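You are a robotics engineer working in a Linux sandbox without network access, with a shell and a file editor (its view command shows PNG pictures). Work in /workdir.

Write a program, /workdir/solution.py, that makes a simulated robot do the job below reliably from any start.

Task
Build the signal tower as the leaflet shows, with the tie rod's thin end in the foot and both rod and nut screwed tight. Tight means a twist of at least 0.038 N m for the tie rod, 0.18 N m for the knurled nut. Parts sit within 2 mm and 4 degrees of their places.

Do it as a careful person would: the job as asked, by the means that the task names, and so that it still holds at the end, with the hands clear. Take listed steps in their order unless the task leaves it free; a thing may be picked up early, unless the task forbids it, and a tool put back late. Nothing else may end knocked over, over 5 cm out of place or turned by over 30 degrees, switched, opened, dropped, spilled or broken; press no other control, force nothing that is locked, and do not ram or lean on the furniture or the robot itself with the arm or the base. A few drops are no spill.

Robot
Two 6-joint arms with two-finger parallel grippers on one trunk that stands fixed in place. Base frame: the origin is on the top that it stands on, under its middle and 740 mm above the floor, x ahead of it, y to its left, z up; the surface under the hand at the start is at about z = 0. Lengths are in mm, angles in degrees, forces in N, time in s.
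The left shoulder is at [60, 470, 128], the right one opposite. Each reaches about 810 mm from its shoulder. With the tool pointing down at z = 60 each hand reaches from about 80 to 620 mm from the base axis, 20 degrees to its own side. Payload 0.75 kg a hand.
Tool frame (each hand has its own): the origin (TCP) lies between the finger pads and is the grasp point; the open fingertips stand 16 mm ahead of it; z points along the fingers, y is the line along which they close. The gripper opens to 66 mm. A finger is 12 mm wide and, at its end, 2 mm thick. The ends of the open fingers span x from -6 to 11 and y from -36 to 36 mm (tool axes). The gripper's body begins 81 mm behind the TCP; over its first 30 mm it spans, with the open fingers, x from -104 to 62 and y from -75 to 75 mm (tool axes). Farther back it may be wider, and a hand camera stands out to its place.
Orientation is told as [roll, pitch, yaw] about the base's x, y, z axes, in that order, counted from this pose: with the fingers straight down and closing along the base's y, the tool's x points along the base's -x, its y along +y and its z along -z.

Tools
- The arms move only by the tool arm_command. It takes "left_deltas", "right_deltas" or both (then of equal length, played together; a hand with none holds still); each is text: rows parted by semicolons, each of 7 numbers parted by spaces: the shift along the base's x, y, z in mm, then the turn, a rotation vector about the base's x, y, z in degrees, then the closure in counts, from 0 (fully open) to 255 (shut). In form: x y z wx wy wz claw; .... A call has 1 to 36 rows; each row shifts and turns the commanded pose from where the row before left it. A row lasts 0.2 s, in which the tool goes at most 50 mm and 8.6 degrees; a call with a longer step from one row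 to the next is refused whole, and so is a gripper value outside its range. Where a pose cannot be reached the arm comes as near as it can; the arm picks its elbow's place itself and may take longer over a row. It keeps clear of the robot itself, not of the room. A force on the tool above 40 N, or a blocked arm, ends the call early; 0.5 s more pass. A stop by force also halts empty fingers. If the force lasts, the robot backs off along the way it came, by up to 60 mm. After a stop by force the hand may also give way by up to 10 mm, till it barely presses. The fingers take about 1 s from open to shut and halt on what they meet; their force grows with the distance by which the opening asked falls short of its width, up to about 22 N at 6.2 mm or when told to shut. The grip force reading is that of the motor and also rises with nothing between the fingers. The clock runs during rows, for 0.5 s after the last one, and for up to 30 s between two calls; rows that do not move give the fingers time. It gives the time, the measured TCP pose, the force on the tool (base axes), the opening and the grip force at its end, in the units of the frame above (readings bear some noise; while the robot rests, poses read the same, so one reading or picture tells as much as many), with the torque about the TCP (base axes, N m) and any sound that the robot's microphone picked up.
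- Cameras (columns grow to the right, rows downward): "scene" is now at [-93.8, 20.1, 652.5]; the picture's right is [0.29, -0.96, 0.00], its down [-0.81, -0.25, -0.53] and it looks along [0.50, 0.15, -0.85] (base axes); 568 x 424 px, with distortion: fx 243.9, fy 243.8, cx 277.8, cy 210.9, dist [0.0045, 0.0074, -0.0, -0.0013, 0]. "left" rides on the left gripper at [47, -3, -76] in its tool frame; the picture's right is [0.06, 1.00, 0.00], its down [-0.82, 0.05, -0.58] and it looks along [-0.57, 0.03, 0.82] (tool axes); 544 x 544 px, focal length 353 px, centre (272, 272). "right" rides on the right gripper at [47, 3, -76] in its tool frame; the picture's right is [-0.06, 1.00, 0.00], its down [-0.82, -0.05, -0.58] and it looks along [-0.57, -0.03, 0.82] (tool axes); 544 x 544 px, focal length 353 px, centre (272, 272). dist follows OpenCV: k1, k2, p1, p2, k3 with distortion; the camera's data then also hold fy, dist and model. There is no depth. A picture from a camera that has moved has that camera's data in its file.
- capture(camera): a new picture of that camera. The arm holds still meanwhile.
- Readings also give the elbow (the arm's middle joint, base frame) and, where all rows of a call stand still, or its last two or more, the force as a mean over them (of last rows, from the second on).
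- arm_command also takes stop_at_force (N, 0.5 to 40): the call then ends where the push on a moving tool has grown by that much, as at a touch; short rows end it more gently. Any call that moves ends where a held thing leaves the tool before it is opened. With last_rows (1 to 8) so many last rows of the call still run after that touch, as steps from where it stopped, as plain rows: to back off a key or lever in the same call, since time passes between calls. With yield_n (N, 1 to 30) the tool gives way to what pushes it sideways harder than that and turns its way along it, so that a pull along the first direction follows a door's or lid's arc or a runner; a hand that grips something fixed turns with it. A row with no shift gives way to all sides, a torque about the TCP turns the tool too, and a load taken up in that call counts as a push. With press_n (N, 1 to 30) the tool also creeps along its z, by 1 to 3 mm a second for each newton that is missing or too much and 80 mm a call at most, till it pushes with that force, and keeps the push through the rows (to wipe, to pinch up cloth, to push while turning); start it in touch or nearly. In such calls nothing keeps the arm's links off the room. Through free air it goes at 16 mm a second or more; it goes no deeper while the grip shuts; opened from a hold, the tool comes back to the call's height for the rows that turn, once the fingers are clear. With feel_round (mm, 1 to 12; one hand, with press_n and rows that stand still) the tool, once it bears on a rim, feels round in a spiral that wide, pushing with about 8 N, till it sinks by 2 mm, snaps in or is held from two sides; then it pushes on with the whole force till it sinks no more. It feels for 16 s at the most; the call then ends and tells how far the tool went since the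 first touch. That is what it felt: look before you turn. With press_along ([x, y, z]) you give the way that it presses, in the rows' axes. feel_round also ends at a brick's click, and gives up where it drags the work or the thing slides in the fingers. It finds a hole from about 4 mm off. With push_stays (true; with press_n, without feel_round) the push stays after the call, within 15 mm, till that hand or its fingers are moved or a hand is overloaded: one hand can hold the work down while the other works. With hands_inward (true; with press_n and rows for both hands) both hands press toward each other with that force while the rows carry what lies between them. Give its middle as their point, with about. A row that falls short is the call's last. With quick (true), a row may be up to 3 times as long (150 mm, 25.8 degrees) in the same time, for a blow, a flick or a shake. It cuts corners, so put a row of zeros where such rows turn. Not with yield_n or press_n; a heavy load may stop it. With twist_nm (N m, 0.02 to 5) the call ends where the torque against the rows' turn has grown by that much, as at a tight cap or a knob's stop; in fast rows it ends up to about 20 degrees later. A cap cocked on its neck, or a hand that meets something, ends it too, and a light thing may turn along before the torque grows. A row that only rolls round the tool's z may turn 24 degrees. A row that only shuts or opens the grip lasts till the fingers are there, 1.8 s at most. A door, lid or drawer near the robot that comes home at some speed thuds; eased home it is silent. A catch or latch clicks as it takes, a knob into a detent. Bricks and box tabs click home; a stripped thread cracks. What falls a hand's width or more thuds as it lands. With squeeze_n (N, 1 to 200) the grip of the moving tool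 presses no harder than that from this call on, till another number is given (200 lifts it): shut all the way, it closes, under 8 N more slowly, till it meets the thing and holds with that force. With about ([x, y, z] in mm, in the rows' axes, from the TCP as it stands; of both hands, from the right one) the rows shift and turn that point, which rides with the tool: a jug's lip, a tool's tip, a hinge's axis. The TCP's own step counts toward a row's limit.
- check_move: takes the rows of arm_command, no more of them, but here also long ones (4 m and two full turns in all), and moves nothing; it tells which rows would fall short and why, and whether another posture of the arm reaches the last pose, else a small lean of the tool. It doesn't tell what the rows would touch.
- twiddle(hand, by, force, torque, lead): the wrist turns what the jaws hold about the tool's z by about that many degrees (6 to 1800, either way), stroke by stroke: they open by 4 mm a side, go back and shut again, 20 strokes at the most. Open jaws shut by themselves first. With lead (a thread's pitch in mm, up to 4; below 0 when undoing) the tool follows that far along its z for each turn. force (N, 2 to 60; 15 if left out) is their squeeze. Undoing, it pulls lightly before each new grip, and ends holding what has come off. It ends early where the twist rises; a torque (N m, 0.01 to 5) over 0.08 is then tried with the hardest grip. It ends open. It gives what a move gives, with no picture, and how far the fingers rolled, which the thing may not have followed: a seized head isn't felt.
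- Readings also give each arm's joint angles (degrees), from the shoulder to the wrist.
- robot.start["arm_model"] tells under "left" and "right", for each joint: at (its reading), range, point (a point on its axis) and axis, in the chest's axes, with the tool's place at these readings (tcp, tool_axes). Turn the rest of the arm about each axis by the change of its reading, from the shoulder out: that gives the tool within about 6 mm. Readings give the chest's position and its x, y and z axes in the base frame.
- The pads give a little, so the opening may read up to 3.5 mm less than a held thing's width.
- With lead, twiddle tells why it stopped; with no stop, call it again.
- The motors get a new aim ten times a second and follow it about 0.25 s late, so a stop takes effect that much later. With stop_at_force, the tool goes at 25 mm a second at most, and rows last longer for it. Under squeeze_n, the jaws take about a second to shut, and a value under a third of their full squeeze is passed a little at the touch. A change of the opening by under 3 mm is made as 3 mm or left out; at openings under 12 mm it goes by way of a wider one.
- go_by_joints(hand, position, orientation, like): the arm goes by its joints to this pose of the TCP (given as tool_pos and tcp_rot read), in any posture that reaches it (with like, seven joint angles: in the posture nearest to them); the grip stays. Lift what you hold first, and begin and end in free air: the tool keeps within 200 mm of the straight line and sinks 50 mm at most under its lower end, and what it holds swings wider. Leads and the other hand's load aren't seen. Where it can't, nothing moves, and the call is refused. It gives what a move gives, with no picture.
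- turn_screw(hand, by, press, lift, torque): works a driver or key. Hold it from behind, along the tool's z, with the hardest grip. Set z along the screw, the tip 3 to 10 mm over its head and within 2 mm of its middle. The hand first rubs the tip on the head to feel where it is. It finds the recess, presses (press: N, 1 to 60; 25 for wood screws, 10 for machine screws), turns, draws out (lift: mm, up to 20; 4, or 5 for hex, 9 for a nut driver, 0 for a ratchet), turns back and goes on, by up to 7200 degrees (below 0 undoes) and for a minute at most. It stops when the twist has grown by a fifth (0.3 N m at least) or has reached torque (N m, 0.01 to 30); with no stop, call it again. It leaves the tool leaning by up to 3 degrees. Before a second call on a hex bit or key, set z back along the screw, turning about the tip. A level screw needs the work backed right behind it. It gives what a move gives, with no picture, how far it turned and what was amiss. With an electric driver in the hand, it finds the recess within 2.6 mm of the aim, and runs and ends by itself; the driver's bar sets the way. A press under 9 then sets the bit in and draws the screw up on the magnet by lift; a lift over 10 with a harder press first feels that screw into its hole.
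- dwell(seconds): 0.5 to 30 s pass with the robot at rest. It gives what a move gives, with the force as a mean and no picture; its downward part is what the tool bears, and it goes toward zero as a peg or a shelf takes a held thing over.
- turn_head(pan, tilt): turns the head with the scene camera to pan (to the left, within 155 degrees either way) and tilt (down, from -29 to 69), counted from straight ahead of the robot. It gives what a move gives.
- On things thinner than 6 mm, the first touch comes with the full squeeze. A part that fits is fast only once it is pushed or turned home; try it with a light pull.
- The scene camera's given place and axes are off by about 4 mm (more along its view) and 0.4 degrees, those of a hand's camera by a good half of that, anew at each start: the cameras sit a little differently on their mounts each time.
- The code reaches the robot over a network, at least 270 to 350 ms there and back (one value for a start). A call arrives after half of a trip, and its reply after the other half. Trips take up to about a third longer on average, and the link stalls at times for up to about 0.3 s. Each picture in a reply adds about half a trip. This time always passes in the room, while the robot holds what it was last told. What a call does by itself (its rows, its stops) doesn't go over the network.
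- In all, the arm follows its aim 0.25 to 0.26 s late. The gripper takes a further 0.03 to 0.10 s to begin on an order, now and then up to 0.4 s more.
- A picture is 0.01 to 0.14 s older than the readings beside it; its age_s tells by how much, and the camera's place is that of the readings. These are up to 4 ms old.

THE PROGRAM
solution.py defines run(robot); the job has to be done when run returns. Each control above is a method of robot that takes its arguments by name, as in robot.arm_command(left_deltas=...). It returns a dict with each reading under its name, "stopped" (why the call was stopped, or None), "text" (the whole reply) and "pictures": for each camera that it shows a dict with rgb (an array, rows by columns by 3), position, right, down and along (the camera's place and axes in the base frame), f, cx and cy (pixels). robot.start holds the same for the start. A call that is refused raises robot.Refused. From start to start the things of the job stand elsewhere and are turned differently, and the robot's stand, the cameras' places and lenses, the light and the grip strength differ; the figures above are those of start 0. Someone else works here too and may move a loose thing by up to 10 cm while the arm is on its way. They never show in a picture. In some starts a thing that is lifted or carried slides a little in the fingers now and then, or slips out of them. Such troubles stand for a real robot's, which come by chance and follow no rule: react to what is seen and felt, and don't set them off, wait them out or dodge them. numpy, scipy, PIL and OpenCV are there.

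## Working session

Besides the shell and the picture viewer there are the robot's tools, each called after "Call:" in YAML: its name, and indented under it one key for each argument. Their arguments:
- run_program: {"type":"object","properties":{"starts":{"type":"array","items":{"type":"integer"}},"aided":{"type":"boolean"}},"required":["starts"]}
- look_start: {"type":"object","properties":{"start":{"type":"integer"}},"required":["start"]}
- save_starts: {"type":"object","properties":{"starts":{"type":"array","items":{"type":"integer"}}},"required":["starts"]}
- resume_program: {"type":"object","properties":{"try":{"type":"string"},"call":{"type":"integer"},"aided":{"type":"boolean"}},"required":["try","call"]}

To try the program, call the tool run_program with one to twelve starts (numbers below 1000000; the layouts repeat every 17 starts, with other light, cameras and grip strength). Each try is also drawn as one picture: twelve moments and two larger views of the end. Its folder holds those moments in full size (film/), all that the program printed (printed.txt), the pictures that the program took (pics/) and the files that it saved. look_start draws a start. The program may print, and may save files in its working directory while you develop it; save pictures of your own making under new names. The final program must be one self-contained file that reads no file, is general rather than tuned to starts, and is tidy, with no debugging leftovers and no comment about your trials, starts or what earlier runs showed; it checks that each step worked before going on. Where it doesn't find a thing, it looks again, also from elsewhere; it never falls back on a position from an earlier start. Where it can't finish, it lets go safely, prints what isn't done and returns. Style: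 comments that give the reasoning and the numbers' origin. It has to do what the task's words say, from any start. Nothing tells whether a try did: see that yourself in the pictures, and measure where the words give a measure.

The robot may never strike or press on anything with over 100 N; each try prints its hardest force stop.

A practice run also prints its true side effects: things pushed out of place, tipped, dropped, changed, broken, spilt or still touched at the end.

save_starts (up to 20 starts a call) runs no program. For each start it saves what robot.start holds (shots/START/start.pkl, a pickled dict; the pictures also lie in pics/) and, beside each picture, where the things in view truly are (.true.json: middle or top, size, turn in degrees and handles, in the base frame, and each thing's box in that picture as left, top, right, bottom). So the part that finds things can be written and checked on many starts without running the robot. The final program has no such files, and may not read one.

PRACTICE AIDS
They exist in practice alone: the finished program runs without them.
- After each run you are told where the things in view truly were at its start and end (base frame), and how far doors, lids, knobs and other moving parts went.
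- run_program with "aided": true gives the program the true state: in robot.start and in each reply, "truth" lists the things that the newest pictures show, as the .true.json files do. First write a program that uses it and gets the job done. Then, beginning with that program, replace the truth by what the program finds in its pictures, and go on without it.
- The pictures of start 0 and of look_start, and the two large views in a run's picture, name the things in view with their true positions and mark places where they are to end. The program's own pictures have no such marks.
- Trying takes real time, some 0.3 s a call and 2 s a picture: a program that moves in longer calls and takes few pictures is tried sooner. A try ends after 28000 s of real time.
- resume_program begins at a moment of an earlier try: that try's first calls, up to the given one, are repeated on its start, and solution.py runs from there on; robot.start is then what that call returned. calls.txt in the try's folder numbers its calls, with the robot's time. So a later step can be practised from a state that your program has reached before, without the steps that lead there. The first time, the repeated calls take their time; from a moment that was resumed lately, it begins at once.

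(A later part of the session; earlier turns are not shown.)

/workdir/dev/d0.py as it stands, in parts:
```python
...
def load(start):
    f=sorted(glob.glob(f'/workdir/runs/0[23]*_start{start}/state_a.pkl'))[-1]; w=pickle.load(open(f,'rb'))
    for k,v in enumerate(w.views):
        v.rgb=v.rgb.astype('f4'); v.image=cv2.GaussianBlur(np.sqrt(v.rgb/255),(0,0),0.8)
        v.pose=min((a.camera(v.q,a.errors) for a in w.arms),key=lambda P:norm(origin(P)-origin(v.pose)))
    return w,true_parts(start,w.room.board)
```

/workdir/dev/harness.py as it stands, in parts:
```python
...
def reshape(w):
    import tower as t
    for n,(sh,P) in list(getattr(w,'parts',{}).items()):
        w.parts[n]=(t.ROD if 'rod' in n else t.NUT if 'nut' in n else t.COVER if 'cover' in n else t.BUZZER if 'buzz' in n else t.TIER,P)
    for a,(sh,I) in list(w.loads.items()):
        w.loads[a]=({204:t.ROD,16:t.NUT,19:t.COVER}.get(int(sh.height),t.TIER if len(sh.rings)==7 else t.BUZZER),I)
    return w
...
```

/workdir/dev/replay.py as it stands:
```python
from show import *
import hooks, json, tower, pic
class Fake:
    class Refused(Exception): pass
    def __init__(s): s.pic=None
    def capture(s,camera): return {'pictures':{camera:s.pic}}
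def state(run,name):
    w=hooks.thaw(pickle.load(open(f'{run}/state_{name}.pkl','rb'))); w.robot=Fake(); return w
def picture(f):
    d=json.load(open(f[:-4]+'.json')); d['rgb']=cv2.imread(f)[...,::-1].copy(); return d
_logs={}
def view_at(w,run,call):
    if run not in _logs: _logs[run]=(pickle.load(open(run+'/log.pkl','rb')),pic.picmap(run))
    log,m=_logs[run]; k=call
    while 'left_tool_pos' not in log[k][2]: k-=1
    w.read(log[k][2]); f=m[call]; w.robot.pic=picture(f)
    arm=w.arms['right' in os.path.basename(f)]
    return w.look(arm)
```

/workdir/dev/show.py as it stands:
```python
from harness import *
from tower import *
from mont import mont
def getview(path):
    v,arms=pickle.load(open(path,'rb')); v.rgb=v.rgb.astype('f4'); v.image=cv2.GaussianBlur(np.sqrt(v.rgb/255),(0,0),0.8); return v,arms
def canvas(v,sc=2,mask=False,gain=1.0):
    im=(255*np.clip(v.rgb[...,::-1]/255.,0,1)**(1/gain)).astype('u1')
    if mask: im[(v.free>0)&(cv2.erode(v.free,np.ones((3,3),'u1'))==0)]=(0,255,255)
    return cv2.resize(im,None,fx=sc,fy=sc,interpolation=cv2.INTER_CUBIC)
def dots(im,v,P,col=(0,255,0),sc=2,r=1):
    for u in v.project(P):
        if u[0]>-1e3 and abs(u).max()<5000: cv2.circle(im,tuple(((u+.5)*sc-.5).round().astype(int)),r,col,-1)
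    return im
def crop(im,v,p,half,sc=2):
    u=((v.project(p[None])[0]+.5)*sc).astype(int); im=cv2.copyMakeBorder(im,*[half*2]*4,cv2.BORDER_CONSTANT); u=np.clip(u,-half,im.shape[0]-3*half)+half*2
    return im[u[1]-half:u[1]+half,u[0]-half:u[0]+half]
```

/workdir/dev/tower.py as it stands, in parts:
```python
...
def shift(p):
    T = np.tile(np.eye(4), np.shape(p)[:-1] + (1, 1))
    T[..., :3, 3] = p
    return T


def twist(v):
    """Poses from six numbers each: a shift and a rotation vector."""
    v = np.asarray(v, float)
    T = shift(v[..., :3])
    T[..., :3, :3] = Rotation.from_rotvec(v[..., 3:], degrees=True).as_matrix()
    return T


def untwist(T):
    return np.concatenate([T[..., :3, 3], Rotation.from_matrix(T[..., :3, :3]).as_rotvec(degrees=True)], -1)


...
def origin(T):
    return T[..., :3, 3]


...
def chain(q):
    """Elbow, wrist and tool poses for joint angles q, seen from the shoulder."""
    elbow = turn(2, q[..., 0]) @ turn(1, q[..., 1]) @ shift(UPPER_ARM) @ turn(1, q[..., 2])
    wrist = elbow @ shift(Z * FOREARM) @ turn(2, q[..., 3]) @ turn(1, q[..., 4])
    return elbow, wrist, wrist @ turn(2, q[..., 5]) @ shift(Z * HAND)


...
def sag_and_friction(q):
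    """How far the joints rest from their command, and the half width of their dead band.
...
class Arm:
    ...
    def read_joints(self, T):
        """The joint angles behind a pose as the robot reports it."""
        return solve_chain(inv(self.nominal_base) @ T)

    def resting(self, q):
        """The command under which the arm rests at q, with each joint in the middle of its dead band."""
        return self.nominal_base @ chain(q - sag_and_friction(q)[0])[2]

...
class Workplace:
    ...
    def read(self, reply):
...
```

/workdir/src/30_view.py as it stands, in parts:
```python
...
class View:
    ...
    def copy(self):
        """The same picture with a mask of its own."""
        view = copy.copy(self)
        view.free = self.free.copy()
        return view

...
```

```bash
cd /workdir; cat > dev/q1.py <<'E'
from replay import *
for s in (0,3,5,10):
    run=f'runs/031_start{s}'; w=state(run,'rod'); log=pickle.load(open(run+'/log.pkl','rb')); D={'left':[],'right':[]}
    for k,(n,kw,r) in enumerate(log):
        if 'left_tool_pos' in r: w.read(r)
        if n=='capture' and kw['camera']!='scene':
            arm=w.arms[kw['camera']=='right']; p=r['pictures'][arm.name]
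            u,_,vt=np.linalg.svd(np.array([p[k] for k in ('right','down','along')]).T); T=shift(np.array(p['position'])); T[:3,:3]=u@vt
            D[arm.name].append(untwist(inv(arm.nominal_base@chain(arm.q)[2]@arm.nominal_seat)@T))
    for a,d in D.items(): print(s,a,np.median(d,0),np.std(d,0),np.abs(d-np.median(d,0)).max(0))
print(log[61][2].keys())
E
python3 dev/q1.py; sed -n 45,75p runs/031_start10/calls.txt; sed -n 14,50p runs/031_start10/trace.txt
```

```text
0 left [0.2 0.3 0.2 0.  0.  0.1] [0.5 0.4 0.3 0.1 0.1 0.1] [1.2 1.1 1.1 0.2 0.3 0.2]
0 right [ 0.1  0.3 -0.9 -0.  -0.   0.1] [0.9 0.7 0.4 0.1 0.1 0.1] [2.  1.8 1.2 0.2 0.2 0.2]
3 left [ 0.1 -0.1  0.4 -0.   0.   0. ] [0.4 0.4 0.4 0.1 0.1 0.1] [1.2 1.  1.2 0.1 0.2 0.4]
3 right [ 0.4 -0.5 -0.2  0.  -0.  -0.1] [0.6 0.7 0.4 0.1 0.1 0.1] [1.4 1.2 1.  0.2 0.1 0.1]
5 left [0.2 0.1 0.1 0.  0.  0.1] [0.6 0.5 0.3 0.1 0.1 0.1] [2.  1.5 0.7 0.2 0.4 0.2]
5 right [ 0.2 -0.  -0.8 -0.   0.   0. ] [0.7 0.8 0.4 0.1 0.1 0.1] [1.8 1.8 1.4 0.3 0.3 0.4]
10 left [ 0.1 -0.5  0.5 -0.1  0.1 -0.1] [0.7 0.6 0.3 0.1 0.1 0.1] [1.3 1.4 0.8 0.3 0.2 0.2]
10 right [-0.  -1.6 -0.4  0.  -0.1 -0. ] [0.7 1.  0.5 0.1 0.1 0.1] [1.9 2.7 1.6 0.2 0.2 0.3]
dict_keys(['stopped', 'text', 'taken', 'truth', 'pictures'])
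45 98.8 s arm_command
46 105.2 s arm_command
47 106.5 s arm_command
48 111.0 s arm_command
49 111.3 s capture
50 111.8 s capture
51 113.6 s arm_command
52 114.8 s arm_command
53 116.0 s arm_command
54 117.2 s arm_command
55 118.5 s arm_command
56 119.7 s arm_command
57 120.9 s arm_command
58 122.1 s arm_command
59 123.3 s arm_command
60 123.6 s capture
61 124.2 s capture
62 124.8 s capture
63 125.2 s capture
64 125.8 s capture
65 126.3 s capture
66 128.4 s arm_command
67 128.7 s capture
68 129.1 s capture
69 130.8 s arm_command
70 132.0 s arm_command
71 133.2 s arm_command
72 134.5 s arm_command
73 134.8 s capture
74 135.4 s capture
75 137.0 s arm_command
[44 97] take rod [ 0.7 -0.3  0.6] 7.0 [ 39.3  11.2 121.1  40.1  37.5 -79.4]
[50 111] tower 0.89 [-0.   0.   0.2] [ 0.1 -0. ]
[50 111]   foot 1 [0.  0.  0.2]
[50 111]   foot 0.8275862068965517 [-0.5 -0.2 -0.1]
[50 111]   rod 0.81 [-1.   0.9  0.7  0.2  0.   0. ] tip [-3.1  3.3 30.6]
[61 123] tower 0.89 [ 0.  -0.1  0.2] [ 0.1 -0. ]
[61 123]   foot 1 [0.  0.  0.2]
[61 123]   foot 0.8 [-0.5  0.1 -0. ]
[61 123]   rod 0.87 [ 0.3 -0.4 -0.  -0.1 -0.1  0. ] tip [-1.2  1.9  5. ]
[63 0] tower 0.88 [-0.  -0.   0.1] [ 0.1 -0. ]
[63 0]   foot 1 [0.  0.  0.1]
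[63 0]   foot 0.76 [-0.3  0.2 -0. ]
[63 0]   rod 0.87 [-0.  -0.2 -0.2 -0.  -0.  -0. ] tip [-1.2  1.9  5.2]
[65 0] tower 0.88 [-0.  -0.   0.2] [ 0.1 -0. ]
[65 0]   foot 1 [0.  0.  0.2]
[65 0]   foot 0.6521739130434783 [-0.3  0.  -0. ]
[65 0]   rod 0.86 [-0.2  0.1  0.1 -0.   0.  -0. ] tip [-1.   2.2  5.6]
[68 128] tower 0.88 [0.  0.  0.2] [ 0.1 -0. ]
[68 128]   foot 1 [0.  0.  0.2]
[68 128]   foot 0.7 [-0.1  0.1  0. ]
[68 128]   rod 0.9 [ 1.7 -0.9  0.2 -0.4 -0.9 -0. ] tip [ 0.5  3.4 -0.1]
[74 134] tower 0.87 [-0.1  0.2  0.2] [ 0.1 -0.1]
[74 134]   foot 1 [0.  0.  0.2]
[74 134]   foot 0.7307692307692307 [-0.3 -0.2 -0. ]
[74 134]   rod 0.9 [-0.7  0.5  0.1  0.1  0.3  0. ] tip [-1.   2.5  4.6]
[77 137] tower 0.88 [-0.  -0.   0.1] [ 0.1 -0.1]
[77 137]   foot 1 [0.  0.  0.1]
[77 137]   foot 0.7142857142857143 [-0.1 -0.2 -0.1]
[77 137]   rod 0.87 [-0.1 -0.1  0.1  0.  -0.1 -0. ] tip [-1.2  1.8  5.1]
[79 0] tower 0.88 [-0.1 -0.1  0.2] [ 0.1 -0.1]
[79 0]   foot 1 [0.  0.  0.2]
[79 0]   foot 0.7142857142857143 [-0.1 -0.2 -0. ]
[79 0]   rod 0.86 [-0.  -0.1 -0.1 -0.  -0.  -0. ] tip [-1.2  1.6  5. ]
[82 141] tower 0.85 [0.1 0.3 0.7] [0.  0.4]
[82 141]   foot 1 [0.  0.  0.7]
[82 141]   foot 0.4074074074074074 [-0.4  0.2  0.1]
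[82 141]   rod 0.9 [ 2.5 -0.6 -0.1 -0.3 -1.   0. ] tip [ 0.3  0.2 -2.5]
```

```bash
cd /workdir; cat > dev/q2.py <<'E'
from replay import *
np.set_printoptions(precision=2,suppress=True,linewidth=200)
for s in (0,10):
    run=f'runs/031_start{s}'; w=state(run,'rod'); log=pickle.load(open(run+'/log.pkl','rb'))
    for k,(n,kw,r) in enumerate(log[:100]):
        if 'left_tool_pos' in r: w.read(r)
        if 44<k<86 and s==10 or 44<k<66:
          if n=='capture' and kw['camera']!='scene':
            arm=w.arms[kw['camera']=='right']; p=r['pictures'][arm.name]
            u,_,vt=np.linalg.svd(np.array([p[k] for k in ('right','down','along')]).T); T=shift(np.array(p['position'])); T[:3,:3]=u@vt
            T=T@inv(arm.nominal_seat)
            print(k,'pic',arm.name,origin(T),arm.read_joints(T))
          elif 'left_tool_pos' in r: print(k,[x[0] for x in kw if 'deltas' in x],'L',r['left_tool_pos'],'R',r['right_tool_pos'],w.arms[1].q,r['right_joint angles'])
E
python3 dev/q2.py
```

```text
45 ['r'] L [352.6, 448.3, 236.1] R [207.8, 15.1, 179.1] [55.92 13.9  99.69 66.48 54.68 81.21] [55.9, 13.9, 0.0, 99.7, 66.6, 54.6, 81.1]
46 ['l'] L [301.8, 73.5, 141.4] R [207.5, 15.2, 177.5] [55.99 13.98 99.83 66.52 54.49 81.32] [56.0, 14.0, 0.0, 99.9, 66.7, 54.5, 81.1]
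47 pic left [301.47  73.66 141.79] [ -40.21   12.08  106.57  -61.     57.17 -165.23]
48 pic right [207.82  14.58 178.31] [55.9  13.87 99.85 66.49 54.61 81.44]
49 ['r'] L [302.3, 73.0, 141.5] R [207.3, 13.4, 159.8] [ 55.77  15.33 101.62  68.61  53.85  77.84] [55.8, 15.3, 0.0, 101.7, 68.7, 53.8, 77.7]
50 ['r'] L [302.4, 72.9, 141.6] R [209.2, 15.6, 155.0] [ 55.65  16.22 101.55  69.66  53.64  76.54] [55.7, 16.2, 0.0, 101.6, 69.7, 53.6, 76.5]
51 ['r'] L [302.4, 72.7, 141.6] R [208.6, 14.3, 153.0] [ 55.67  16.13 101.99  69.66  53.45  76.6 ] [55.6, 16.2, 0.0, 102.0, 69.8, 53.6, 76.4]
52 ['r'] L [302.4, 72.6, 141.7] R [207.8, 14.2, 155.3] [ 55.7   15.88 102.01  69.74  53.58  76.48] [55.7, 15.9, 0.0, 102.0, 69.8, 53.6, 76.4]
53 ['r'] L [302.5, 72.5, 141.7] R [207.0, 13.6, 150.3] [ 55.75  16.35 102.06  69.37  53.7   76.61] [55.7, 16.4, 0.0, 102.0, 69.4, 53.8, 76.5]
54 ['r'] L [302.4, 72.4, 142.0] R [207.7, 14.7, 153.3] [ 55.77  16.16 101.89  69.59  53.55  76.59] [55.8, 16.2, 0.0, 101.9, 69.6, 53.6, 76.5]
55 ['r'] L [302.4, 72.3, 142.0] R [207.2, 14.7, 153.6] [ 55.8   16.15 101.83  69.51  53.68  76.49] [55.8, 16.1, 0.0, 101.9, 69.6, 53.7, 76.4]
56 ['r'] L [302.5, 72.2, 142.0] R [207.1, 14.5, 153.9] [ 55.79  16.09 101.86  69.49  53.7   76.52] [55.8, 16.1, 0.0, 101.9, 69.6, 53.7, 76.4]
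57 ['r'] L [302.5, 72.1, 142.0] R [206.5, 14.5, 154.8] [ 55.82  16.   101.86  69.54  53.79  76.47] [55.8, 16.0, 0.0, 101.9, 69.6, 53.8, 76.4]
58 pic left [302.01  72.28 142.21] [ -40.3    12.24  106.29  -61.06   57.13 -165.27]
59 pic right [206.84  13.83 155.96] [ 55.74  15.82 101.89  69.41  53.87  76.66]
60 ['r'] L [302.5, 71.9, 142.1] R [206.0, 14.2, 147.3] [ 55.75  16.67 102.73  71.05  53.49  74.22] [55.8, 16.6, 0.0, 102.8, 71.2, 53.4, 74.1]
61 pic left [302.01  72.08 142.21] [ -40.32   12.26  106.26  -61.06   57.12 -165.28]
62 pic right [206.33  13.63 148.3 ] [ 55.67  16.5  102.82  71.08  53.52  74.36]
63 ['r'] L [302.5, 71.6, 142.0] R [205.1, 13.9, 147.2] [ 55.76  16.68 102.8   71.15  53.69  74.16] [55.8, 16.7, 0.0, 102.8, 71.3, 53.7, 74.0]
64 ['r'] L [302.5, 71.5, 141.9] R [230.9, -33.5, 151.0] [ 48.49  12.82 108.01  70.1   59.2   70.39] [48.5, 12.8, 0.0, 108.0, 70.1, 59.2, 70.3]
65 ['l'] L [355.6, 445.8, 238.5] R [230.5, -34.2, 151.2] [ 48.47  12.68 108.18  70.1   59.21  70.35] [48.5, 12.7, 0.0, 108.2, 70.1, 59.2, 70.3]
45 ['r'] L [354.5, 444.7, 241.8] R [314.1, -163.3, 100.3] [ 39.24   3.23 116.18  31.03  48.25 -67.53] [39.2, 3.2, 0.0, 116.1, 31.0, 48.3, -67.6]
46 ['r'] L [354.5, 444.7, 241.9] R [186.0, 13.1, 205.1] [ 55.62  12.72 101.73  76.29  60.45  79.59] [55.6, 12.7, 0.0, 101.8, 76.4, 60.4, 79.5]
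47 ['r'] L [354.5, 444.8, 242.0] R [166.9, 14.3, 198.2] [ 58.64  11.29 103.07  73.31  57.16  79.93] [58.6, 11.3, 0.0, 103.1, 73.4, 57.2, 79.8]
48 ['l'] L [229.9, 61.1, 121.4] R [166.8, 13.9, 197.9] [ 58.65  11.23 103.15  73.21  57.12  79.94] [58.7, 11.2, 0.0, 103.2, 73.3, 57.0, 79.8]
49 pic left [229.84  59.55 121.4 ] [-57.4    9.7  102.99 -28.6   54.69 130.03]
50 pic right [165.58  15.41 199.07] [ 58.9   11.27 102.89  73.19  57.    80.31]
51 ['r'] L [230.0, 60.5, 121.7] R [168.7, 13.9, 177.6] [ 58.5   12.88 105.08  75.55  55.92  75.79] [58.5, 12.9, 0.0, 105.1, 75.7, 55.9, 75.6]
52 ['r'] L [230.1, 60.3, 121.8] R [170.1, 14.1, 170.6] [ 58.45  13.56 105.21  75.42  55.59  75.58] [58.5, 13.6, 0.0, 105.3, 75.5, 55.6, 75.4]
53 ['r'] L [230.1, 60.1, 121.9] R [168.3, 13.7, 171.1] [ 58.58  13.43 105.38  75.54  55.69  75.53] [58.6, 13.4, 0.0, 105.4, 75.6, 55.6, 75.5]
54 ['r'] L [230.2, 59.6, 122.1] R [166.7, 13.9, 172.3] [ 58.76  13.26 105.42  75.6   55.67  75.57] [58.8, 13.2, 0.0, 105.4, 75.6, 55.7, 75.5]
55 ['r'] L [230.2, 59.5, 122.1] R [169.5, 12.9, 174.3] [ 58.41  12.98 105.45  75.55  55.65  75.59] [58.4, 13.0, 0.0, 105.5, 75.6, 55.6, 75.4]
56 ['r'] L [230.2, 59.3, 122.2] R [167.8, 12.9, 171.3] [ 58.63  13.15 105.74  75.67  55.44  75.41] [58.6, 13.2, 0.0, 105.7, 75.7, 55.5, 75.4]
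57 ['r'] L [230.3, 59.2, 122.3] R [166.8, 13.6, 170.6] [ 58.79  13.3  105.6   75.55  55.45  75.47] [58.8, 13.2, 0.0, 105.7, 75.6, 55.4, 75.4]
58 ['r'] L [230.3, 59.1, 122.3] R [167.8, 14.5, 172.0] [ 58.76  13.3  105.35  75.55  55.38  75.67] [58.8, 13.2, 0.0, 105.4, 75.6, 55.3, 75.6]
59 ['r'] L [230.3, 59.0, 122.4] R [168.2, 14.2, 172.7] [ 58.69  13.23 105.31  75.45  55.45  75.75] [58.7, 13.2, 0.0, 105.4, 75.5, 55.4, 75.6]
60 pic left [230.22  57.61 122.4 ] [-57.5    9.84 102.65 -28.63  54.64 130.06]
61 pic right [167.23  15.95 173.98] [ 58.93  13.29 104.97  75.41  55.35  76.12]
62 pic left [230.22  57.51 122.4 ] [-57.5    9.85 102.63 -28.64  54.63 130.07]
63 pic right [167.37  16.01 174.39] [ 58.91  13.27 104.93  75.39  55.36  76.13]
64 pic left [230.22  57.41 122.5 ] [-57.51   9.85 102.61 -28.63  54.64 130.07]
65 pic right [167.6   15.97 174.71] [ 58.89  13.24 104.92  75.4   55.37  76.14]
66 ['r'] L [230.3, 58.6, 122.5] R [170.1, 15.9, 167.5] [ 58.55  13.91 106.07  77.73  54.88  72.95] [58.5, 13.9, 0.0, 106.0, 77.8, 55.0, 72.9]
67 pic left [230.22  57.2  122.51] [-57.52   9.88 102.58 -28.65  54.62 130.08]
68 pic right [169.44  17.59 168.9 ] [ 58.71  14.03 105.69  77.76  54.94  73.3 ]
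69 ['r'] L [230.4, 58.3, 122.8] R [169.6, 12.6, 175.3] [ 58.22  12.99 105.7   76.46  56.01  73.73] [58.2, 13.0, 0.0, 105.8, 76.5, 56.0, 73.6]
70 ['r'] L [230.4, 58.3, 122.8] R [168.3, 14.2, 170.1] [ 58.47  13.75 105.54  76.5   55.97  73.8 ] [58.5, 13.8, 0.0, 105.5, 76.5, 56.0, 73.8]
71 ['r'] L [230.4, 58.2, 122.8] R [167.5, 15.1, 172.1] [ 58.66  13.56 105.44  76.52  55.76  73.88] [58.6, 13.6, 0.0, 105.4, 76.6, 55.9, 73.8]
72 ['r'] L [230.4, 58.1, 122.8] R [168.4, 14.4, 172.6] [ 58.49  13.46 105.54  76.61  55.85  73.83] [58.5, 13.5, 0.0, 105.5, 76.7, 55.9, 73.7]
73 pic left [230.1   57.02 122.51] [-57.55   9.89 102.56 -28.66  54.61 130.1 ]
74 pic right [167.36  16.02 173.46] [ 58.69  13.6  105.23  76.66  55.85  74.09]
75 ['r'] L [230.4, 58.0, 122.8] R [168.2, 13.8, 172.6] [ 58.42  13.43 105.66  76.73  56.01  73.65] [58.4, 13.4, 0.0, 105.7, 76.7, 55.9, 73.6]
76 pic left [230.1   56.93 122.51] [-57.55   9.9  102.55 -28.66  54.61 130.11]
77 pic right [167.27  15.29 173.74] [ 58.65  13.46 105.36  76.62  55.89  74.1 ]
78 pic left [230.    56.83 122.51] [-57.57   9.91 102.54 -28.66  54.6  130.09]
79 pic right [167.26  15.09 173.75] [ 58.64  13.43 105.4   76.63  55.9   74.08]
80 ['r'] L [230.3, 57.8, 122.7] R [169.7, 14.0, 165.6] [ 58.23  14.14 106.55  78.55  55.64  71.25] [58.2, 14.1, 0.0, 106.6, 78.7, 55.6, 71.1]
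81 pic left [229.99  56.73 122.52] [-57.58   9.92 102.53 -28.66  54.6  130.1 ]
82 pic right [168.58  15.57 166.43] [ 58.45  14.24 106.29  78.63  55.59  71.48]
83 ['r'] L [230.3, 57.8, 122.7] R [169.5, 14.1, 165.7] [ 58.23  14.17 106.54  78.64  55.72  71.  ] [58.2, 14.2, 0.0, 106.6, 78.8, 55.7, 70.8]
84 ['r'] L [230.2, 57.9, 122.6] R [197.6, -33.4, 168.1] [ 50.6   10.14 112.13  76.93  61.41  66.98] [50.6, 10.1, 0.0, 112.1, 77.0, 61.4, 66.9]
85 ['l'] L [354.7, 446.7, 237.7] R [197.3, -34.0, 168.1] [ 50.6   10.   112.25  76.82  61.36  67.01] [50.6, 10.0, 0.0, 112.2, 76.8, 61.4, 66.9]
```

```bash
cd /workdir; cat > dev/q1.py <<'E'
from replay import *
np.set_printoptions(precision=2,suppress=True,linewidth=200)
for s in (0,3,5,10):
    run=f'runs/031_start{s}'; w=state(run,'rod'); log=pickle.load(open(run+'/log.pkl','rb')); D={'left':[],'right':[]}; J={'left':[],'right':[]}
    for k,(n,kw,r) in enumerate(log):
        if 'left_tool_pos' in r: w.read(r); last=r
        if n=='capture' and kw['camera']!='scene' and log[k-1][0]!='capture':
            arm=w.arms[kw['camera']=='right']; p=r['pictures'][arm.name]
            u,_,vt=np.linalg.svd(np.array([p[k] for k in ('right','down','along')]).T); T=shift(np.array(p['position'])); T[:3,:3]=u@vt
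            N=arm.nominal_base@chain(arm.q)[2]@arm.nominal_seat
            D[arm.name].append((N,T))
    for a,d in D.items():
        N,T=map(np.array,zip(*d)); e=origin(T)-origin(N); r=untwist(T@inv(N))[:,3:]
        A=np.concatenate([np.tile(np.eye(3),(len(N),1,1)),N[:,:3,:3]],2).reshape(-1,6)
        x=np.linalg.lstsq(A,e.ravel(),rcond=None)[0]; y=np.linalg.lstsq(A,r.ravel(),rcond=None)[0]
        print(s,a,len(N),'base',e.mean(0),e.std(0),'fit',x,(e.ravel()-A@x).reshape(-1,3).std(0),'rot',y,(r.ravel()-A@y).std())
print(log[61][2]['text'],log[61][2]['taken'])
E
python3 dev/q1.py
```

```text
0 left 24 base [-0.28  0.48 -0.15] [0.37 0.31 0.33] fit [-0.14  0.79  0.5   0.06 -0.33  0.75] [0.22 0.24 0.32] rot [ 0.01  0.09 -0.06  0.   -0.01  0.03] 0.07003314715053807
0 right 21 base [ 0.69 -0.81  0.86] [0.34 0.34 0.4 ] fit [ 0.71 -1.    1.6  -0.08 -0.32  0.77] [0.2  0.26 0.41] rot [ 0.01  0.06 -0.1  -0.04 -0.02 -0.05] 0.07853643580785256
3 left 26 base [-0.55 -0.2  -0.4 ] [0.32 0.33 0.38] fit [-0.62  0.03  0.17 -0.05 -0.3   0.63] [0.2  0.27 0.38] rot [ 0.03  0.04  0.05 -0.01  0.    0.03] 0.07352279089962853
3 right 19 base [0.78 0.24 0.34] [0.37 0.36 0.22] fit [ 0.75  0.08  1.08 -0.03 -0.35  0.81] [0.16 0.22 0.22] rot [ 0.02  0.03  0.04 -0.   -0.   -0.03] 0.058792382401958124
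5 left 78 base [-0.23  0.64 -0.09] [0.35 0.35 0.24] fit [-0.23  0.8   0.45  0.05 -0.37  0.55] [0.25 0.24 0.24] rot [-0.05  0.06 -0.08  0.01 -0.   -0.  ] 0.0749094519177453
5 right 121 base [ 0.7  -0.78  0.79] [0.35 0.35 0.33] fit [ 0.64 -0.92  1.35 -0.04 -0.34  0.58] [0.24 0.26 0.32] rot [-0.05  0.05 -0.09  0.01  0.01 -0.05] 0.0832845519211347
10 left 28 base [ 0.03 -1.04 -0.23] [0.32 0.29 0.25] fit [ 0.14 -0.8   0.34  0.08 -0.3   0.62] [0.2  0.23 0.27] rot [ 0.02  0.1   0.05 -0.02  0.01  0.03] 0.08504817354389964
10 right 23 base [-0.63  1.18  0.75] [0.39 0.44 0.25] fit [-0.51  1.01  1.31 -0.06 -0.35  0.62] [0.33 0.31 0.25] rot [-0.01  0.11  0.08  0.02  0.02 -0.02] 0.07651081711131794
taken 
```

```bash
cd /workdir; cat > dev/q3.py <<'E'
from replay import *
np.set_printoptions(precision=2,suppress=True,linewidth=200,floatmode='fixed')
def moves(run):
    w=state(run,'rod'); log=pickle.load(open(run+'/log.pkl','rb')); cmd={}; out=[]
    for k,(n,kw,r) in enumerate(log):
        q0={a.name:a.q.copy() for a in w.arms}
        if 'left_tool_pos' in r: w.read(r)
        if n=='go_by_joints':
            T=shift(np.array(kw['position'])); T[:3,:3]=Rotation.from_euler('xyz',kw['orientation'],degrees=True).as_matrix(); cmd[kw['hand']]=T@POINTING_DOWN
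        if n=='arm_command':
            a=w.arms['right_deltas' in kw]; rows=np.array([r_.split() for r_ in kw[a.name+'_deltas'].split(';')],float)
            T=cmd[a.name]; c0=a.read_joints(T)
            for row in rows:
                p=origin(T)+row[:3]; T=twist(np.r_[0,0,0,row[3:6]])@T; T[:3,3]=p
            cmd[a.name]=T if not r['stopped'] else a.resting(a.q)
            if not r['stopped']: out.append(dict(k=k,arm=a.name,rows=len(rows),c0=c0,c1=a.read_joints(T),q0=q0[a.name],q1=a.q.copy(),t=r['time_s'],gap=a.gap,F=r[a.name+'_wrist_force']))
    return out
if __name__=='__main__':
  for s,lo,hi in ((10,50,60),(0,162,173),(0,275,286)):
    for m in moves(f'runs/031_start{s}'):
        if lo<m['k']<hi:
            sag,band=sag_and_friction(m['q1'])
            print(m['k'],m['rows'],'dcmd',(m['c1']-m['c0'])[:3],'dq',(m['q1']-m['q0'])[:3],'lead0',(m['c0']-m['q0']+sag)[:3],'lead',(m['c1']-m['q1']+sag)[:3],'band',band[:3])
    print()
E
python3 dev/q3.py
```

```text
51 4 dcmd [-0.72  2.80  2.15] dq [-0.15  1.65  1.93] lead0 [ 0.26 -0.90  0.45] lead [-0.31  0.25  0.67] band [0.32 0.59 0.36]
52 2 dcmd [-0.00  0.97  0.00] dq [-0.05  0.69  0.12] lead0 [-0.31  0.26  0.66] lead [-0.27  0.54  0.54] band [0.32 0.60 0.36]
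53 2 dcmd [ 0.78 -1.52  0.14] dq [ 0.13 -0.14  0.17] lead0 [-0.27  0.54  0.54] lead [ 0.38 -0.84  0.51] band [0.32 0.60 0.36]
54 2 dcmd [-0.00 -0.24 -0.00] dq [ 0.18 -0.16  0.05] lead0 [ 0.38 -0.84  0.51] lead [ 0.20 -0.92  0.46] band [0.32 0.60 0.36]
55 2 dcmd [-0.72 -0.11 -0.00] dq [-0.35 -0.28  0.03] lead0 [ 0.20 -0.92  0.46] lead [-0.18 -0.75  0.43] band [0.32 0.59 0.36]
56 2 dcmd [0.65 1.45 0.00] dq [0.22 0.17 0.28] lead0 [-0.18 -0.75  0.43] lead [0.26 0.54 0.14] band [0.32 0.59 0.36]
57 2 dcmd [ 0.00 -0.00 -0.72] dq [ 0.16  0.15 -0.14] lead0 [0.26 0.54 0.14] lead [ 0.10  0.38 -0.43] band [0.32 0.60 0.36]
58 2 dcmd [-0.54 -1.18 -0.12] dq [-0.03  0.00 -0.24] lead0 [ 0.10  0.38 -0.43] lead [-0.41 -0.79 -0.30] band [0.32 0.60 0.36]
59 2 dcmd [ 0.00 -0.06 -0.00] dq [-0.07 -0.08 -0.04] lead0 [-0.41 -0.80 -0.30] lead [-0.34 -0.78 -0.26] band [0.32 0.60 0.36]

163 4 dcmd [ 0.63 -0.37  1.95] dq [ 0.17 -0.34  1.71] lead0 [-0.06 -0.97  1.52] lead [ 0.41 -1.00  1.76] band [0.32 0.60 0.41]
164 2 dcmd [0.00 2.00 0.00] dq [0.06 0.72 0.11] lead0 [ 0.41 -0.99  1.76] lead [0.35 0.29 1.64] band [0.32 0.61 0.41]
165 2 dcmd [ 0.00 -1.49 -0.25] dq [ 0.02 -0.22 -0.01] lead0 [0.35 0.29 1.64] lead [ 0.33 -0.98  1.40] band [0.32 0.60 0.41]
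166 2 dcmd [ 0.00 -0.33 -0.07] dq [-0.00 -0.33 -0.00] lead0 [ 0.33 -0.98  1.40] lead [ 0.33 -0.99  1.33] band [0.32 0.60 0.41]
167 2 dcmd [-0.75  0.00  0.01] dq [-0.35 -0.06  0.04] lead0 [ 0.33 -0.99  1.33] lead [-0.07 -0.93  1.31] band [0.32 0.60 0.41]
168 2 dcmd [0.67 0.00 0.11] dq [ 0.02 -0.03 -0.03] lead0 [-0.07 -0.93  1.31] lead [ 0.58 -0.90  1.46] band [0.32 0.60 0.41]
169 2 dcmd [ 0.21  1.64 -0.20] dq [0.12 0.65 0.13] lead0 [ 0.58 -0.89  1.46] lead [0.66 0.10 1.13] band [0.32 0.61 0.41]
170 2 dcmd [-0.00 -1.26  0.13] dq [ 0.36 -0.03 -0.08] lead0 [0.66 0.10 1.13] lead [ 0.30 -1.13  1.33] band [0.32 0.61 0.41]
171 2 dcmd [-0.76 -0.53 -0.14] dq [-0.54 -0.41 -0.01] lead0 [ 0.30 -1.14  1.33] lead [ 0.09 -1.26  1.20] band [0.32 0.60 0.41]
172 6 dcmd [ 0.62 -0.20  2.81] dq [ 0.29 -0.52  2.48] lead0 [ 0.09 -1.27  1.20] lead [ 0.42 -0.95  1.53] band [0.32 0.60 0.41]

276 4 dcmd [-0.64 -0.14  1.77] dq [-0.07 -0.33  2.35] lead0 [ 0.06 -0.78  0.72] lead [-0.51 -0.59  0.15] band [0.32 0.60 0.41]
277 2 dcmd [-0.17  1.34 -1.06] dq [-0.37  0.38 -0.75] lead0 [-0.51 -0.58  0.15] lead [-0.32  0.38 -0.15] band [0.32 0.60 0.41]
278 2 dcmd [-0.00 -0.00 -0.47] dq [-0.02 -0.00 -0.34] lead0 [-0.32  0.38 -0.15] lead [-0.30  0.38 -0.28] band [0.32 0.60 0.41]
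279 2 dcmd [0.00 0.00 0.84] dq [ 0.01  0.01 -0.02] lead0 [-0.30  0.38 -0.28] lead [-0.31  0.36  0.58] band [0.32 0.60 0.41]
280 2 dcmd [-0.00  0.00  0.22] dq [-0.08 -0.08  0.88] lead0 [-0.31  0.36  0.58] lead [-0.23  0.45 -0.08] band [0.32 0.60 0.41]
281 2 dcmd [-0.00 -1.31 -0.47] dq [-0.15 -0.35 -0.05] lead0 [-0.23  0.44 -0.08] lead [-0.08 -0.52 -0.50] band [0.32 0.60 0.41]
282 2 dcmd [ 0.58  1.35 -0.41] dq [ 0.13  0.07 -0.09] lead0 [-0.08 -0.52 -0.50] lead [ 0.37  0.76 -0.82] band [0.32 0.60 0.41]
283 2 dcmd [ 0.21  0.09 -0.12] dq [ 0.34  0.20 -0.33] lead0 [ 0.37  0.76 -0.82] lead [ 0.24  0.65 -0.60] band [0.32 0.60 0.41]
284 2 dcmd [-0.66 -0.00  0.00] dq [-0.11  0.11 -0.24] lead0 [ 0.24  0.66 -0.60] lead [-0.30  0.55 -0.36] band [0.32 0.60 0.41]
285 7 dcmd [ 0.68 -1.38  3.16] dq [ 0.14 -0.40  2.40] lead0 [-0.30  0.54 -0.36] lead [ 0.23 -0.44  0.40] band [0.32 0.60 0.41]
```

```bash
cd /workdir; cat > dev/q4.py <<'E'
from q3 import *
for m in moves(f'runs/031_start0'):
    if m['arm']=='right' and 100<m['k']<280:
        sag,band=sag_and_friction(m['q1']); way=np.sign(m['q1']-m['q0'])
        print(m['k'],m['rows'],'q',m['q1'].round(),'dq',(m['q1']-m['q0']).round(1),'lead',(m['c1']-m['q1']+sag),'F',m['F'],m['gap'])
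E
python3 dev/q4.py | sed 's/\.00//g'
```

```text
110 2 q [  5 -25 115  -0  71  71] dq [-0.10  0 -0.10 -0  0.20 -0] lead [ 0.06 -0.03  0.09  0.05 -0.24  0.04] F [-3.2, -1.1, -2.4] 66.1
111 11 q [ 40  -3 134  53  58  62] dq [ 34.90  21.90  19.80  53.80 -12.40  -8.50] lead [ 0.43  0.58  1.31  0.76 -0.71 -0.97] F [1.2, 0.3, 1.5] 66.1
113 3 q [ 40   2 137  58  54  55] dq [ 0.50  4.90  2.80  4.70 -4.70 -7.40] lead [ 0.47  0.44  0.94  0.24 -0.54 -0.76] F [1.0, 0.1, 2.1] 66.1
114 5 q [ 41   7 138  62  51  47] dq [ 0.20  5.30  1.30  3.60 -2.80 -7.20] lead [ 0.27  0.51  0.93  0.97 -0.51 -1.34] F [0.9, 0.0, 1.6] 66.1
115 2 q [ 41   7 138  61  51  48] dq [ 0.10  0.10 -0.10 -0.30  0.20  0.40] lead [-0.05 -0.05  0.15  0.26 -0.21 -0.41] F [-1.4, -0.7, -0.5] 47.5
116 5 q [ 41  -4 134  52  59  65] dq [  0.20 -11  -4.80  -9.80   7.90  16.80] lead [ 0.20 -1.04  0.22 -0.28 -0.14  0.52] F [0.2, -0.9, -3.4] 47.5
117 11 q [ 59  11  69  35  53 132] dq [ 18.10  14.40 -64.60 -16.70  -5.70  67.70] lead [ 0.44  0.18  0.36 -0.10 -0.86  0.45] F [-1.3, -6.2, -3.8] 47.5
118 4 q [ 67  16  70  28  61 133] dq [ 7.80  5.60  0.80 -7.10  7.40  0.60] lead [ 0.31  0.28  1.18 -0.08 -0.60  0.06] F [-1.0, -1.0, -0.1] 47.5
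120 5 q [ 63  10  78  30  62 128] dq [-4.20 -6.50  8.30  2.40  1.10 -4.80] lead [-0.27 -1.07  1.59  0.28 -0.71 -0.63] F [3.0, 5.8, 0.8] 47.5
121 4 q [ 62   9  80  31  60 127] dq [-0.10 -0.60  2.40  0.80 -1.90 -1.50] lead [ 0.45 -0.96  1.22  0.15 -0.62 -0.49] F [1.8, 5.1, 1.2] 47.5
122 2 q [ 62   9  81  31  60 126] dq [ 0 -0.10  0.40  0.20 -0 -0.40] lead [ 0.44 -0.89  1.02 -0.02 -0.61 -0.13] F [3.2, 5.6, 1.6] 47.5
123 6 q [ 63  10  83  32  58 125] dq [ 0.10  0.60  2.10  0.70 -1.80 -1.30] lead [ 0.46  0.23  1.22  0.03 -0.79 -0.13] F [1.2, 1.3, 2.1] 47.5
124 19 q [ 63  19 104  53  37  94] dq [ -0   9.30  21  21.60 -21.40 -31] lead [ 0.44  0.85  0.82  0.84 -0.50 -0.85] F [1.1, 0.5, 2.0] 47.5
125 5 q [ 62  20 105  56  36  91] dq [-0  1.30  0.80  2.70 -1 -3.10] lead [-0.30  0.90  1.16  0.92 -0.81 -1.05] F [-0.4, 0.2, 4.0] 47.5
126 2 q [ 62  20 105  56  36  91] dq [-0  0.10 -0.20 -0.40  0.60  0.20] lead [ 0.02 -0.08  0.16  0.40 -0.60 -0.20] F [-0.7, -1.6, -1.7] 66.1
127 4 q [ 56  14 113  58  39  84] dq [-6.10 -6.10  8.20  2.70  3.10 -7.60] lead [-0.15 -0.60  1.07  0.25 -0.12 -0.56] F [2.2, 4.8, -0.6] 66.1
129 14 q [  5 -24 114   0  71  83] dq [-51.30 -38.70   0.80 -58.40  31.50  -0.40] lead [-0.39 -0.98  1.77 -0.21 -0.73 -0.18] F [2.4, 0.7, 2.2] 66.1
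152 11 q [ 37   7 121  55  55  68] dq [ 32.10  32.10   7.30  55 -15.60 -15.30] lead [ 0  0.36  1.32  0.40 -0.52 -0.96] F [0.9, 0.4, 1.2] 66.1
154 3 q [ 36  12 123  59  54  61] dq [-0.80  4.60  1.80  4.40 -1.60 -6.60] lead [-0.30  0.79  0.97  0.48 -0.38 -1.04] F [1.1, 0.7, 1.9] 66.1
155 6 q [ 36  17 124  63  51  55] dq [-0.10  4.90  1.20  4 -2.20 -6.60] lead [-0.20  0.57  0.99  0.55 -0.31 -0.97] F [-0.4, 1.7, 1.6] 66.1
156 2 q [ 36  17 124  63  52  54] dq [ 0 -0.30  0.10  0.10  0.10 -0.40] lead [ 0.42 -0.54  0.94  0.40 -0.40 -0.54] F [3.5, 1.3, -1.8] 66.1
157 2 q [ 36  17 124  63  52  55] dq [-0  0 -0.10 -0.40  0.20  0.50] lead [ 0.02 -0.01  0.10  0.39 -0.24 -0.51] F [-1.6, -0.4, 0.3] 47.5
158 5 q [ 36   7 120  54  58  70] dq [ 0.10 -9.60 -4.30 -9.20  6.40 15.20] lead [ 0.26 -0.61  0.51  0.56 -0.44 -0.45] F [0.1, -1.0, -3.1] 47.5
159 11 q [ 60  10  73  32  49 132] dq [ 23.60   2.50 -47 -21.80  -9.30  62.30] lead [ 0.39 -0.40  1.52  0.03 -1.66  0.09] F [-2.9, -5.4, -2.7] 47.5
160 4 q [ 67  16  69  28  61 132] dq [ 6.80  6.60 -3.60 -4 12.20 -0.10] lead [ 0.22 -0.04  1.47  0.24 -1.36 -0.22] F [-2.6, -6.3, -2.0] 47.5
162 5 q [ 62   9  79  33  61 127] dq [-4.80 -7 10.20  5.30  0.10 -5.60] lead [-0.06 -0.96  1.52  0.18 -0.84 -0.23] F [2.0, 5.4, 2.4] 47.5
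163 4 q [ 62   9  81  34  60 126] dq [ 0.20 -0.30  1.70  0.60 -1 -0.80] lead [ 0.41 -1  1.76  0.16 -1.62 -0.47] F [2.1, 5.4, 2.0] 47.5
164 2 q [ 62  10  81  34  60 126] dq [ 0.10  0.70  0.10  0 -0.60 -0] lead [ 0.35  0.29  1.64  0.14 -0.97 -0.46] F [0.6, 1.2, 1.2] 47.5
165 2 q [ 62   9  81  34  60 126] dq [ 0 -0.20 -0 -0  0.10 -0] lead [ 0.33 -0.98  1.40  0.17 -1.05 -0.46] F [2.8, 3.9, -0.6] 47.5
166 2 q [ 62   9  81  34  60 126] dq [-0 -0.30 -0  0.20  0.10 -0.20] lead [ 0.33 -0.99  1.33  0.01 -1.13 -0.25] F [1.9, 2.9, 0.2] 47.5
167 2 q [ 62   9  81  34  60 125] dq [-0.30 -0.10  0 -0 -0.20 -0.20] lead [-0.07 -0.93  1.31  0.02 -0.96 -0.02] F [2.0, 3.5, -1.1] 47.5
168 2 q [ 62   9  81  34  60 125] dq [ 0 -0 -0  0  0.30  0.10] lead [ 0.58 -0.90  1.46 -0.01 -1.24 -0.12] F [-0.4, -0.4, -2.1] 47.5
169 2 q [ 62  10  81  34  60 125] dq [ 0.10  0.70  0.10  0.10 -0.10 -0.20] lead [ 0.66  0.10  1.13 -0.15 -1.16  0.03] F [-1.4, -2.7, -1.1] 47.5
170 2 q [ 62  10  81  34  60 126] dq [ 0.40 -0 -0.10 -0.60 -0  0.50] lead [ 0.30 -1.13  1.33  0.43 -1.12 -0.50] F [2.0, 2.0, -2.0] 47.5
171 2 q [ 62   9  81  34  60 126] dq [-0.50 -0.40 -0  0.40  0.10 -0.20] lead [ 0.09 -1.26  1.20  0.04 -1.23 -0.35] F [-0.3, 1.0, -2.5] 47.5
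172 6 q [ 62   9  84  35  58 124] dq [ 0.30 -0.50  2.50  0.80 -2.20 -1.40] lead [ 0.42 -0.95  1.53  0.19 -0.95 -0.88] F [2.9, 5.8, 1.5] 47.5
173 3 q [ 62   9  79  33  61 126] dq [ 0.20  0.80 -4.50 -1.40  3.50  2.30] lead [ 0.36  0.01  0.88 -0.07 -0.79  0.19] F [-1.2, -5.3, -3.0] 47.5
175 4 q [ 70   8  72  22  52 137] dq [  8.40  -1.90  -7.70 -11.30  -9.20  10.80] lead [ 0.47 -0.33 -0.75 -0.57 -0.29  0.48] F [0.2, -0.7, -3.3] 47.5
176 4 q [ 67  14  74  27  56 138] dq [-3.50  6.60  2.10  5.10  3.80  0.50] lead [-0.46  0.85 -0.18  0.26  0.26  0.30] F [-1.2, -0.8, 0.7] 47.5
178 5 q [ 63   7  84  30  55 131] dq [-3.50 -7.30  9.90  3.10 -1.30 -6.50] lead [-0.07 -0.74  0.43 -0.38 -0.18  0.18] F [2.0, 5.8, 1.3] 47.5
179 3 q [ 64   7  85  30  54 130] dq [ 0.30 -0.30  1.30  0.10 -1.10 -0.60] lead [ 0.28 -0.63  0.41  0.13 -0.28 -0.20] F [2.3, 5.3, 1.3] 47.5
180 6 q [ 64   7  88  31  51 129] dq [-0.10  0.30  2.40  1.10 -2.40 -1.60] lead [-0.27  0.55  0.35  0.14  0 -0.41] F [0.2, 1.4, 2.1] 47.5
181 14 q [ 64  13 104  49  36 106] dq [ -0.10   5.80  16.30  17.30 -15.70 -23.30] lead [-0.25  0.59  0.35 -0.39 -0.10  0.12] F [-0.1, 0.6, 2.1] 47.5
182 4 q [ 64  13 105  51  34 103] dq [ 0.10  0.80  1  2.30 -1.40 -2.70] lead [ 0.23  0.69  0.36 -0.39  0.10  0.04] F [0.3, 0.7, 3.0] 47.5
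183 2 q [ 64  13 105  51  34 103] dq [-0  0 -0  0  0  0.10] lead [ 0 -0.03  0.03 -0.01 -0.03 -0.06] F [-0.2, -1.1, 0.1] 65.4
184 4 q [ 58   6 114  55  37  95] dq [-5.50 -7.10  9.40  4.30  2.80 -8.40] lead [-0.32 -0.62  0.45 -0.44  0.15  0.40] F [2.0, 4.6, -0.7] 65.4
186 14 q [  5 -25 115   0  70  95] dq [-53.50 -31.30   1.20 -54.90  33.30   0.20] lead [ 0.10 -0.29  0.09 -0.45 -0.29  0.20] F [1.4, 1.0, -1.3] 65.4
245 13 q [ 56   7 119  44  59  72] dq [ 51.20  32.50   3.70  43.60 -11.80 -22.50] lead [ 0.51  0.62  0.39 -0.02 -0.25 -0.32] F [0.1, 0.4, 2.0] 65.4
247 3 q [ 57  11 121  45  54  69] dq [ 1.30  3.40  1.80  1.20 -4.60 -3.30] lead [ 0.29  0.66  0.46  0.12 -0.23 -0.39] F [0.9, 1.6, 1.8] 65.4
248 5 q [ 57  15 122  48  50  63] dq [-0.30  4.20  1.40  3.10 -3.50 -5.10] lead [-0.25  0.65  0.62  0.44 -0.17 -0.86] F [0.3, 0.8, 2.3] 65.4
249 2 q [ 57  15 122  48  50  63] dq [ 0 -0  0.10 -0  0.10 -0] lead [-0  0.02 -0.07  0.03 -0.06  0.01] F [-1.7, -1.3, 0.6] 48.3
250 5 q [ 57   6 118  41  59  76] dq [ 0.20 -8.50 -4.40 -6.80  8.40 12.10] lead [ 0.16 -0.77 -0.32 -0.40  0.30  0.29] F [0.9, -1.1, -3.2] 48.3
251 13 q [ 49   7  69   7  50 149] dq [ -7.30   1.10 -48.30 -34.50  -9.30  73.80] lead [-0.38  0.39 -0.22  0.26 -0.55  0.10] F [-4.0, -3.4, -4.4] 47.9
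252 8 q [ 69  16  68  15  62 149] dq [20  8.60 -1.10  8 12.40 -0.40] lead [ 0.17  0.64 -0.66  0.18  0.22  0.06] F [-2.6, -6.0, -3.0] 47.9
254 5 q [ 67   8  78  16  62 146] dq [-2.70 -7.50  9.60  1.20 -0.30 -3.10] lead [-0.32 -0.69  0.52  0.21  0.10 -0.17] F [2.2, 5.5, 1.5] 47.9
255 3 q [ 67   8  80  16  60 145] dq [-0 -0.20  1.60  0.40 -1.20 -0.50] lead [-0.31 -0.67  0.52  0.12 -0.12 -0.25] F [1.5, 4.9, 2.3] 47.9
256 6 q [ 67   8  82  17  58 145] dq [-0.10 -0.40  2.40  0.50 -2.40 -0.90] lead [-0.24 -0.33  0.66  0.06 -0.16 -0.49] F [1.1, 5.9, 1.3] 47.9
257 4 q [ 67   8  85  17  55 143] dq [ 0.10  0.20  3.10  0.70 -2.90 -1.50] lead [ 0.29  0.80  0.34  0.05  0.18 -0.49] F [1.3, 1.5, 2.8] 47.9
258 5 q [ 67   8  86  18  54 142] dq [-0.10  0.50  1  0.70 -1.10 -1] lead [-0.21  0.62  1.02 -0.09 -0.49 -0.46] F [0.6, 0.6, 4.8] 47.9
259 2 q [ 67   8  86  18  54 142] dq [-0 -0  0.20 -0  0.10 -0.10] lead [ 0.01  0 -0.15  0.01 -0.08  0.05] F [-0.4, -0.6, -1.5] 66.1
260 4 q [ 62  -0  96  21  55 137] dq [-4.30 -8.80 10.20  2.70  0.50 -5.40] lead [-0.50 -0.59  0.82  0.50 -0.13 -0.70] F [1.9, 4.4, 0.9] 66.1
262 2 q [ 62  -0  97  21  55 137] dq [-0.10 -0  0.10  0.30  0 -0.10] lead [ 0.06  0.04 -0.08 -0.25 -0.02  0.12] F [-1.0, -1.6, -2.8] 42.2
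263 3 q [ 64  -0  98  13  56 137] dq [ 2.30  0.20  1.40 -7.70  1.70  0.20] lead [ 0.13  0.72  0.11  0.06  0.41 -0.11] F [1.3, 0.1, 2.1] 42.2
264 36 q [ 66   5 121 -50  59 -60] dq [   1.30    5.20   22.90  -63.90    3.10 -196.30] lead [ 0.29  0.56  0.67 -0.33 -0.10 -0.09] F [0.4, 0.8, 0.7] 42.2
265 2 q [ 66   5 122 -53  60 -66] dq [ 0.10  0.40  1 -3  0.10 -6.80] lead [ 0.22  0.36  0.52  0.18 -0.07 -0.81] F [0.5, -0.3, 1.3] 42.2
267 3 q [ 66  10 123 -55  56 -63] dq [-0.30  4.30  1.40 -1.90 -3.30  3.70] lead [-0.36  0.17  0.84 -0.09 -0.46  0.14] F [0.1, 0.8, 2.5] 42.2
268 5 q [ 65  14 125 -59  52 -57] dq [-0.20  4.30  1.70 -3.30 -3.80  5.50] lead [-0.23  0.17  0.87 -0.16 -0.59  0.27] F [0.8, 0.7, 2.0] 42.2
269 2 q [ 65  13 125 -59  52 -57] dq [ 0.10 -0.50  0.40 -0.20 -0.60  0.20] lead [ 0.42 -0.31  0.45  0.01  0.03  0.12] F [1.2, 3.2, -1.5] 42.2
270 2 q [ 65  13 125 -59  52 -57] dq [ 0 -0 -0  0.20  0.10 -0.10] lead [-0.02  0  0.03 -0.21 -0.06  0.14] F [0.0, -1.0, 0.2] 25.1
271 5 q [ 66   4 121 -51  61 -69] dq [  0.20  -9.10  -4.30   7.10   8.60 -12.30] lead [ 0.15 -0.69 -0.30  0.12  0.16 -0.49] F [-0.5, -1.0, -4.0] 25.1
272 13 q [  74   14   69  -29   69 -147] dq [  8.50   9.40 -51.60  22.20   8.90 -77.90] lead [ 0.23  0.84 -0.74  0.09 -0.08 -0.39] F [-1.5, -5.8, -3.1] 25.1
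273 3 q [  79   13   72  -25   61 -148] dq [ 5.10 -0.30  2.40  4.50 -8.10 -0.20] lead [ 0.28 -0.72  0.35  0.11 -0.05 -0.19] F [1.2, 7.3, 2.2] 25.1
275 4 q [  81    9   77  -25   62 -146] dq [ 1.60 -4.50  5.30 -0.10  0.60  1.70] lead [ 0.06 -0.77  0.72  0.45 -0.07  0.03] F [1.7, 5.5, 1.5] 25.1
276 4 q [  81    9   79  -25   60 -145] dq [-0.10 -0.30  2.30 -0 -1.50  0.80] lead [-0.51 -0.59  0.15  0.55  0.01 -0.25] F [0.4, 5.7, 2.2] 25.1
277 2 q [  80    9   79  -24   61 -145] dq [-0.40  0.40 -0.80  0.50  0.50 -0.10] lead [-0.32  0.38 -0.15  0.03 -0.47 -0.17] F [-1.5, -5.5, -3.3] 25.1
278 2 q [  80    9   78  -24   61 -145] dq [-0 -0 -0.30  0.10 -0  0] lead [-0.30  0.38 -0.28 -0.03 -0.45 -0.18] F [-1.1, -4.5, -3.2] 25.1
279 2 q [  80    9   78  -24   61 -145] dq [ 0  0 -0 -0.10 -0.10  0] lead [-0.31  0.36  0.58  0.04 -0.37 -0.23] F [0.0, 0.6, 1.2] 25.1
```

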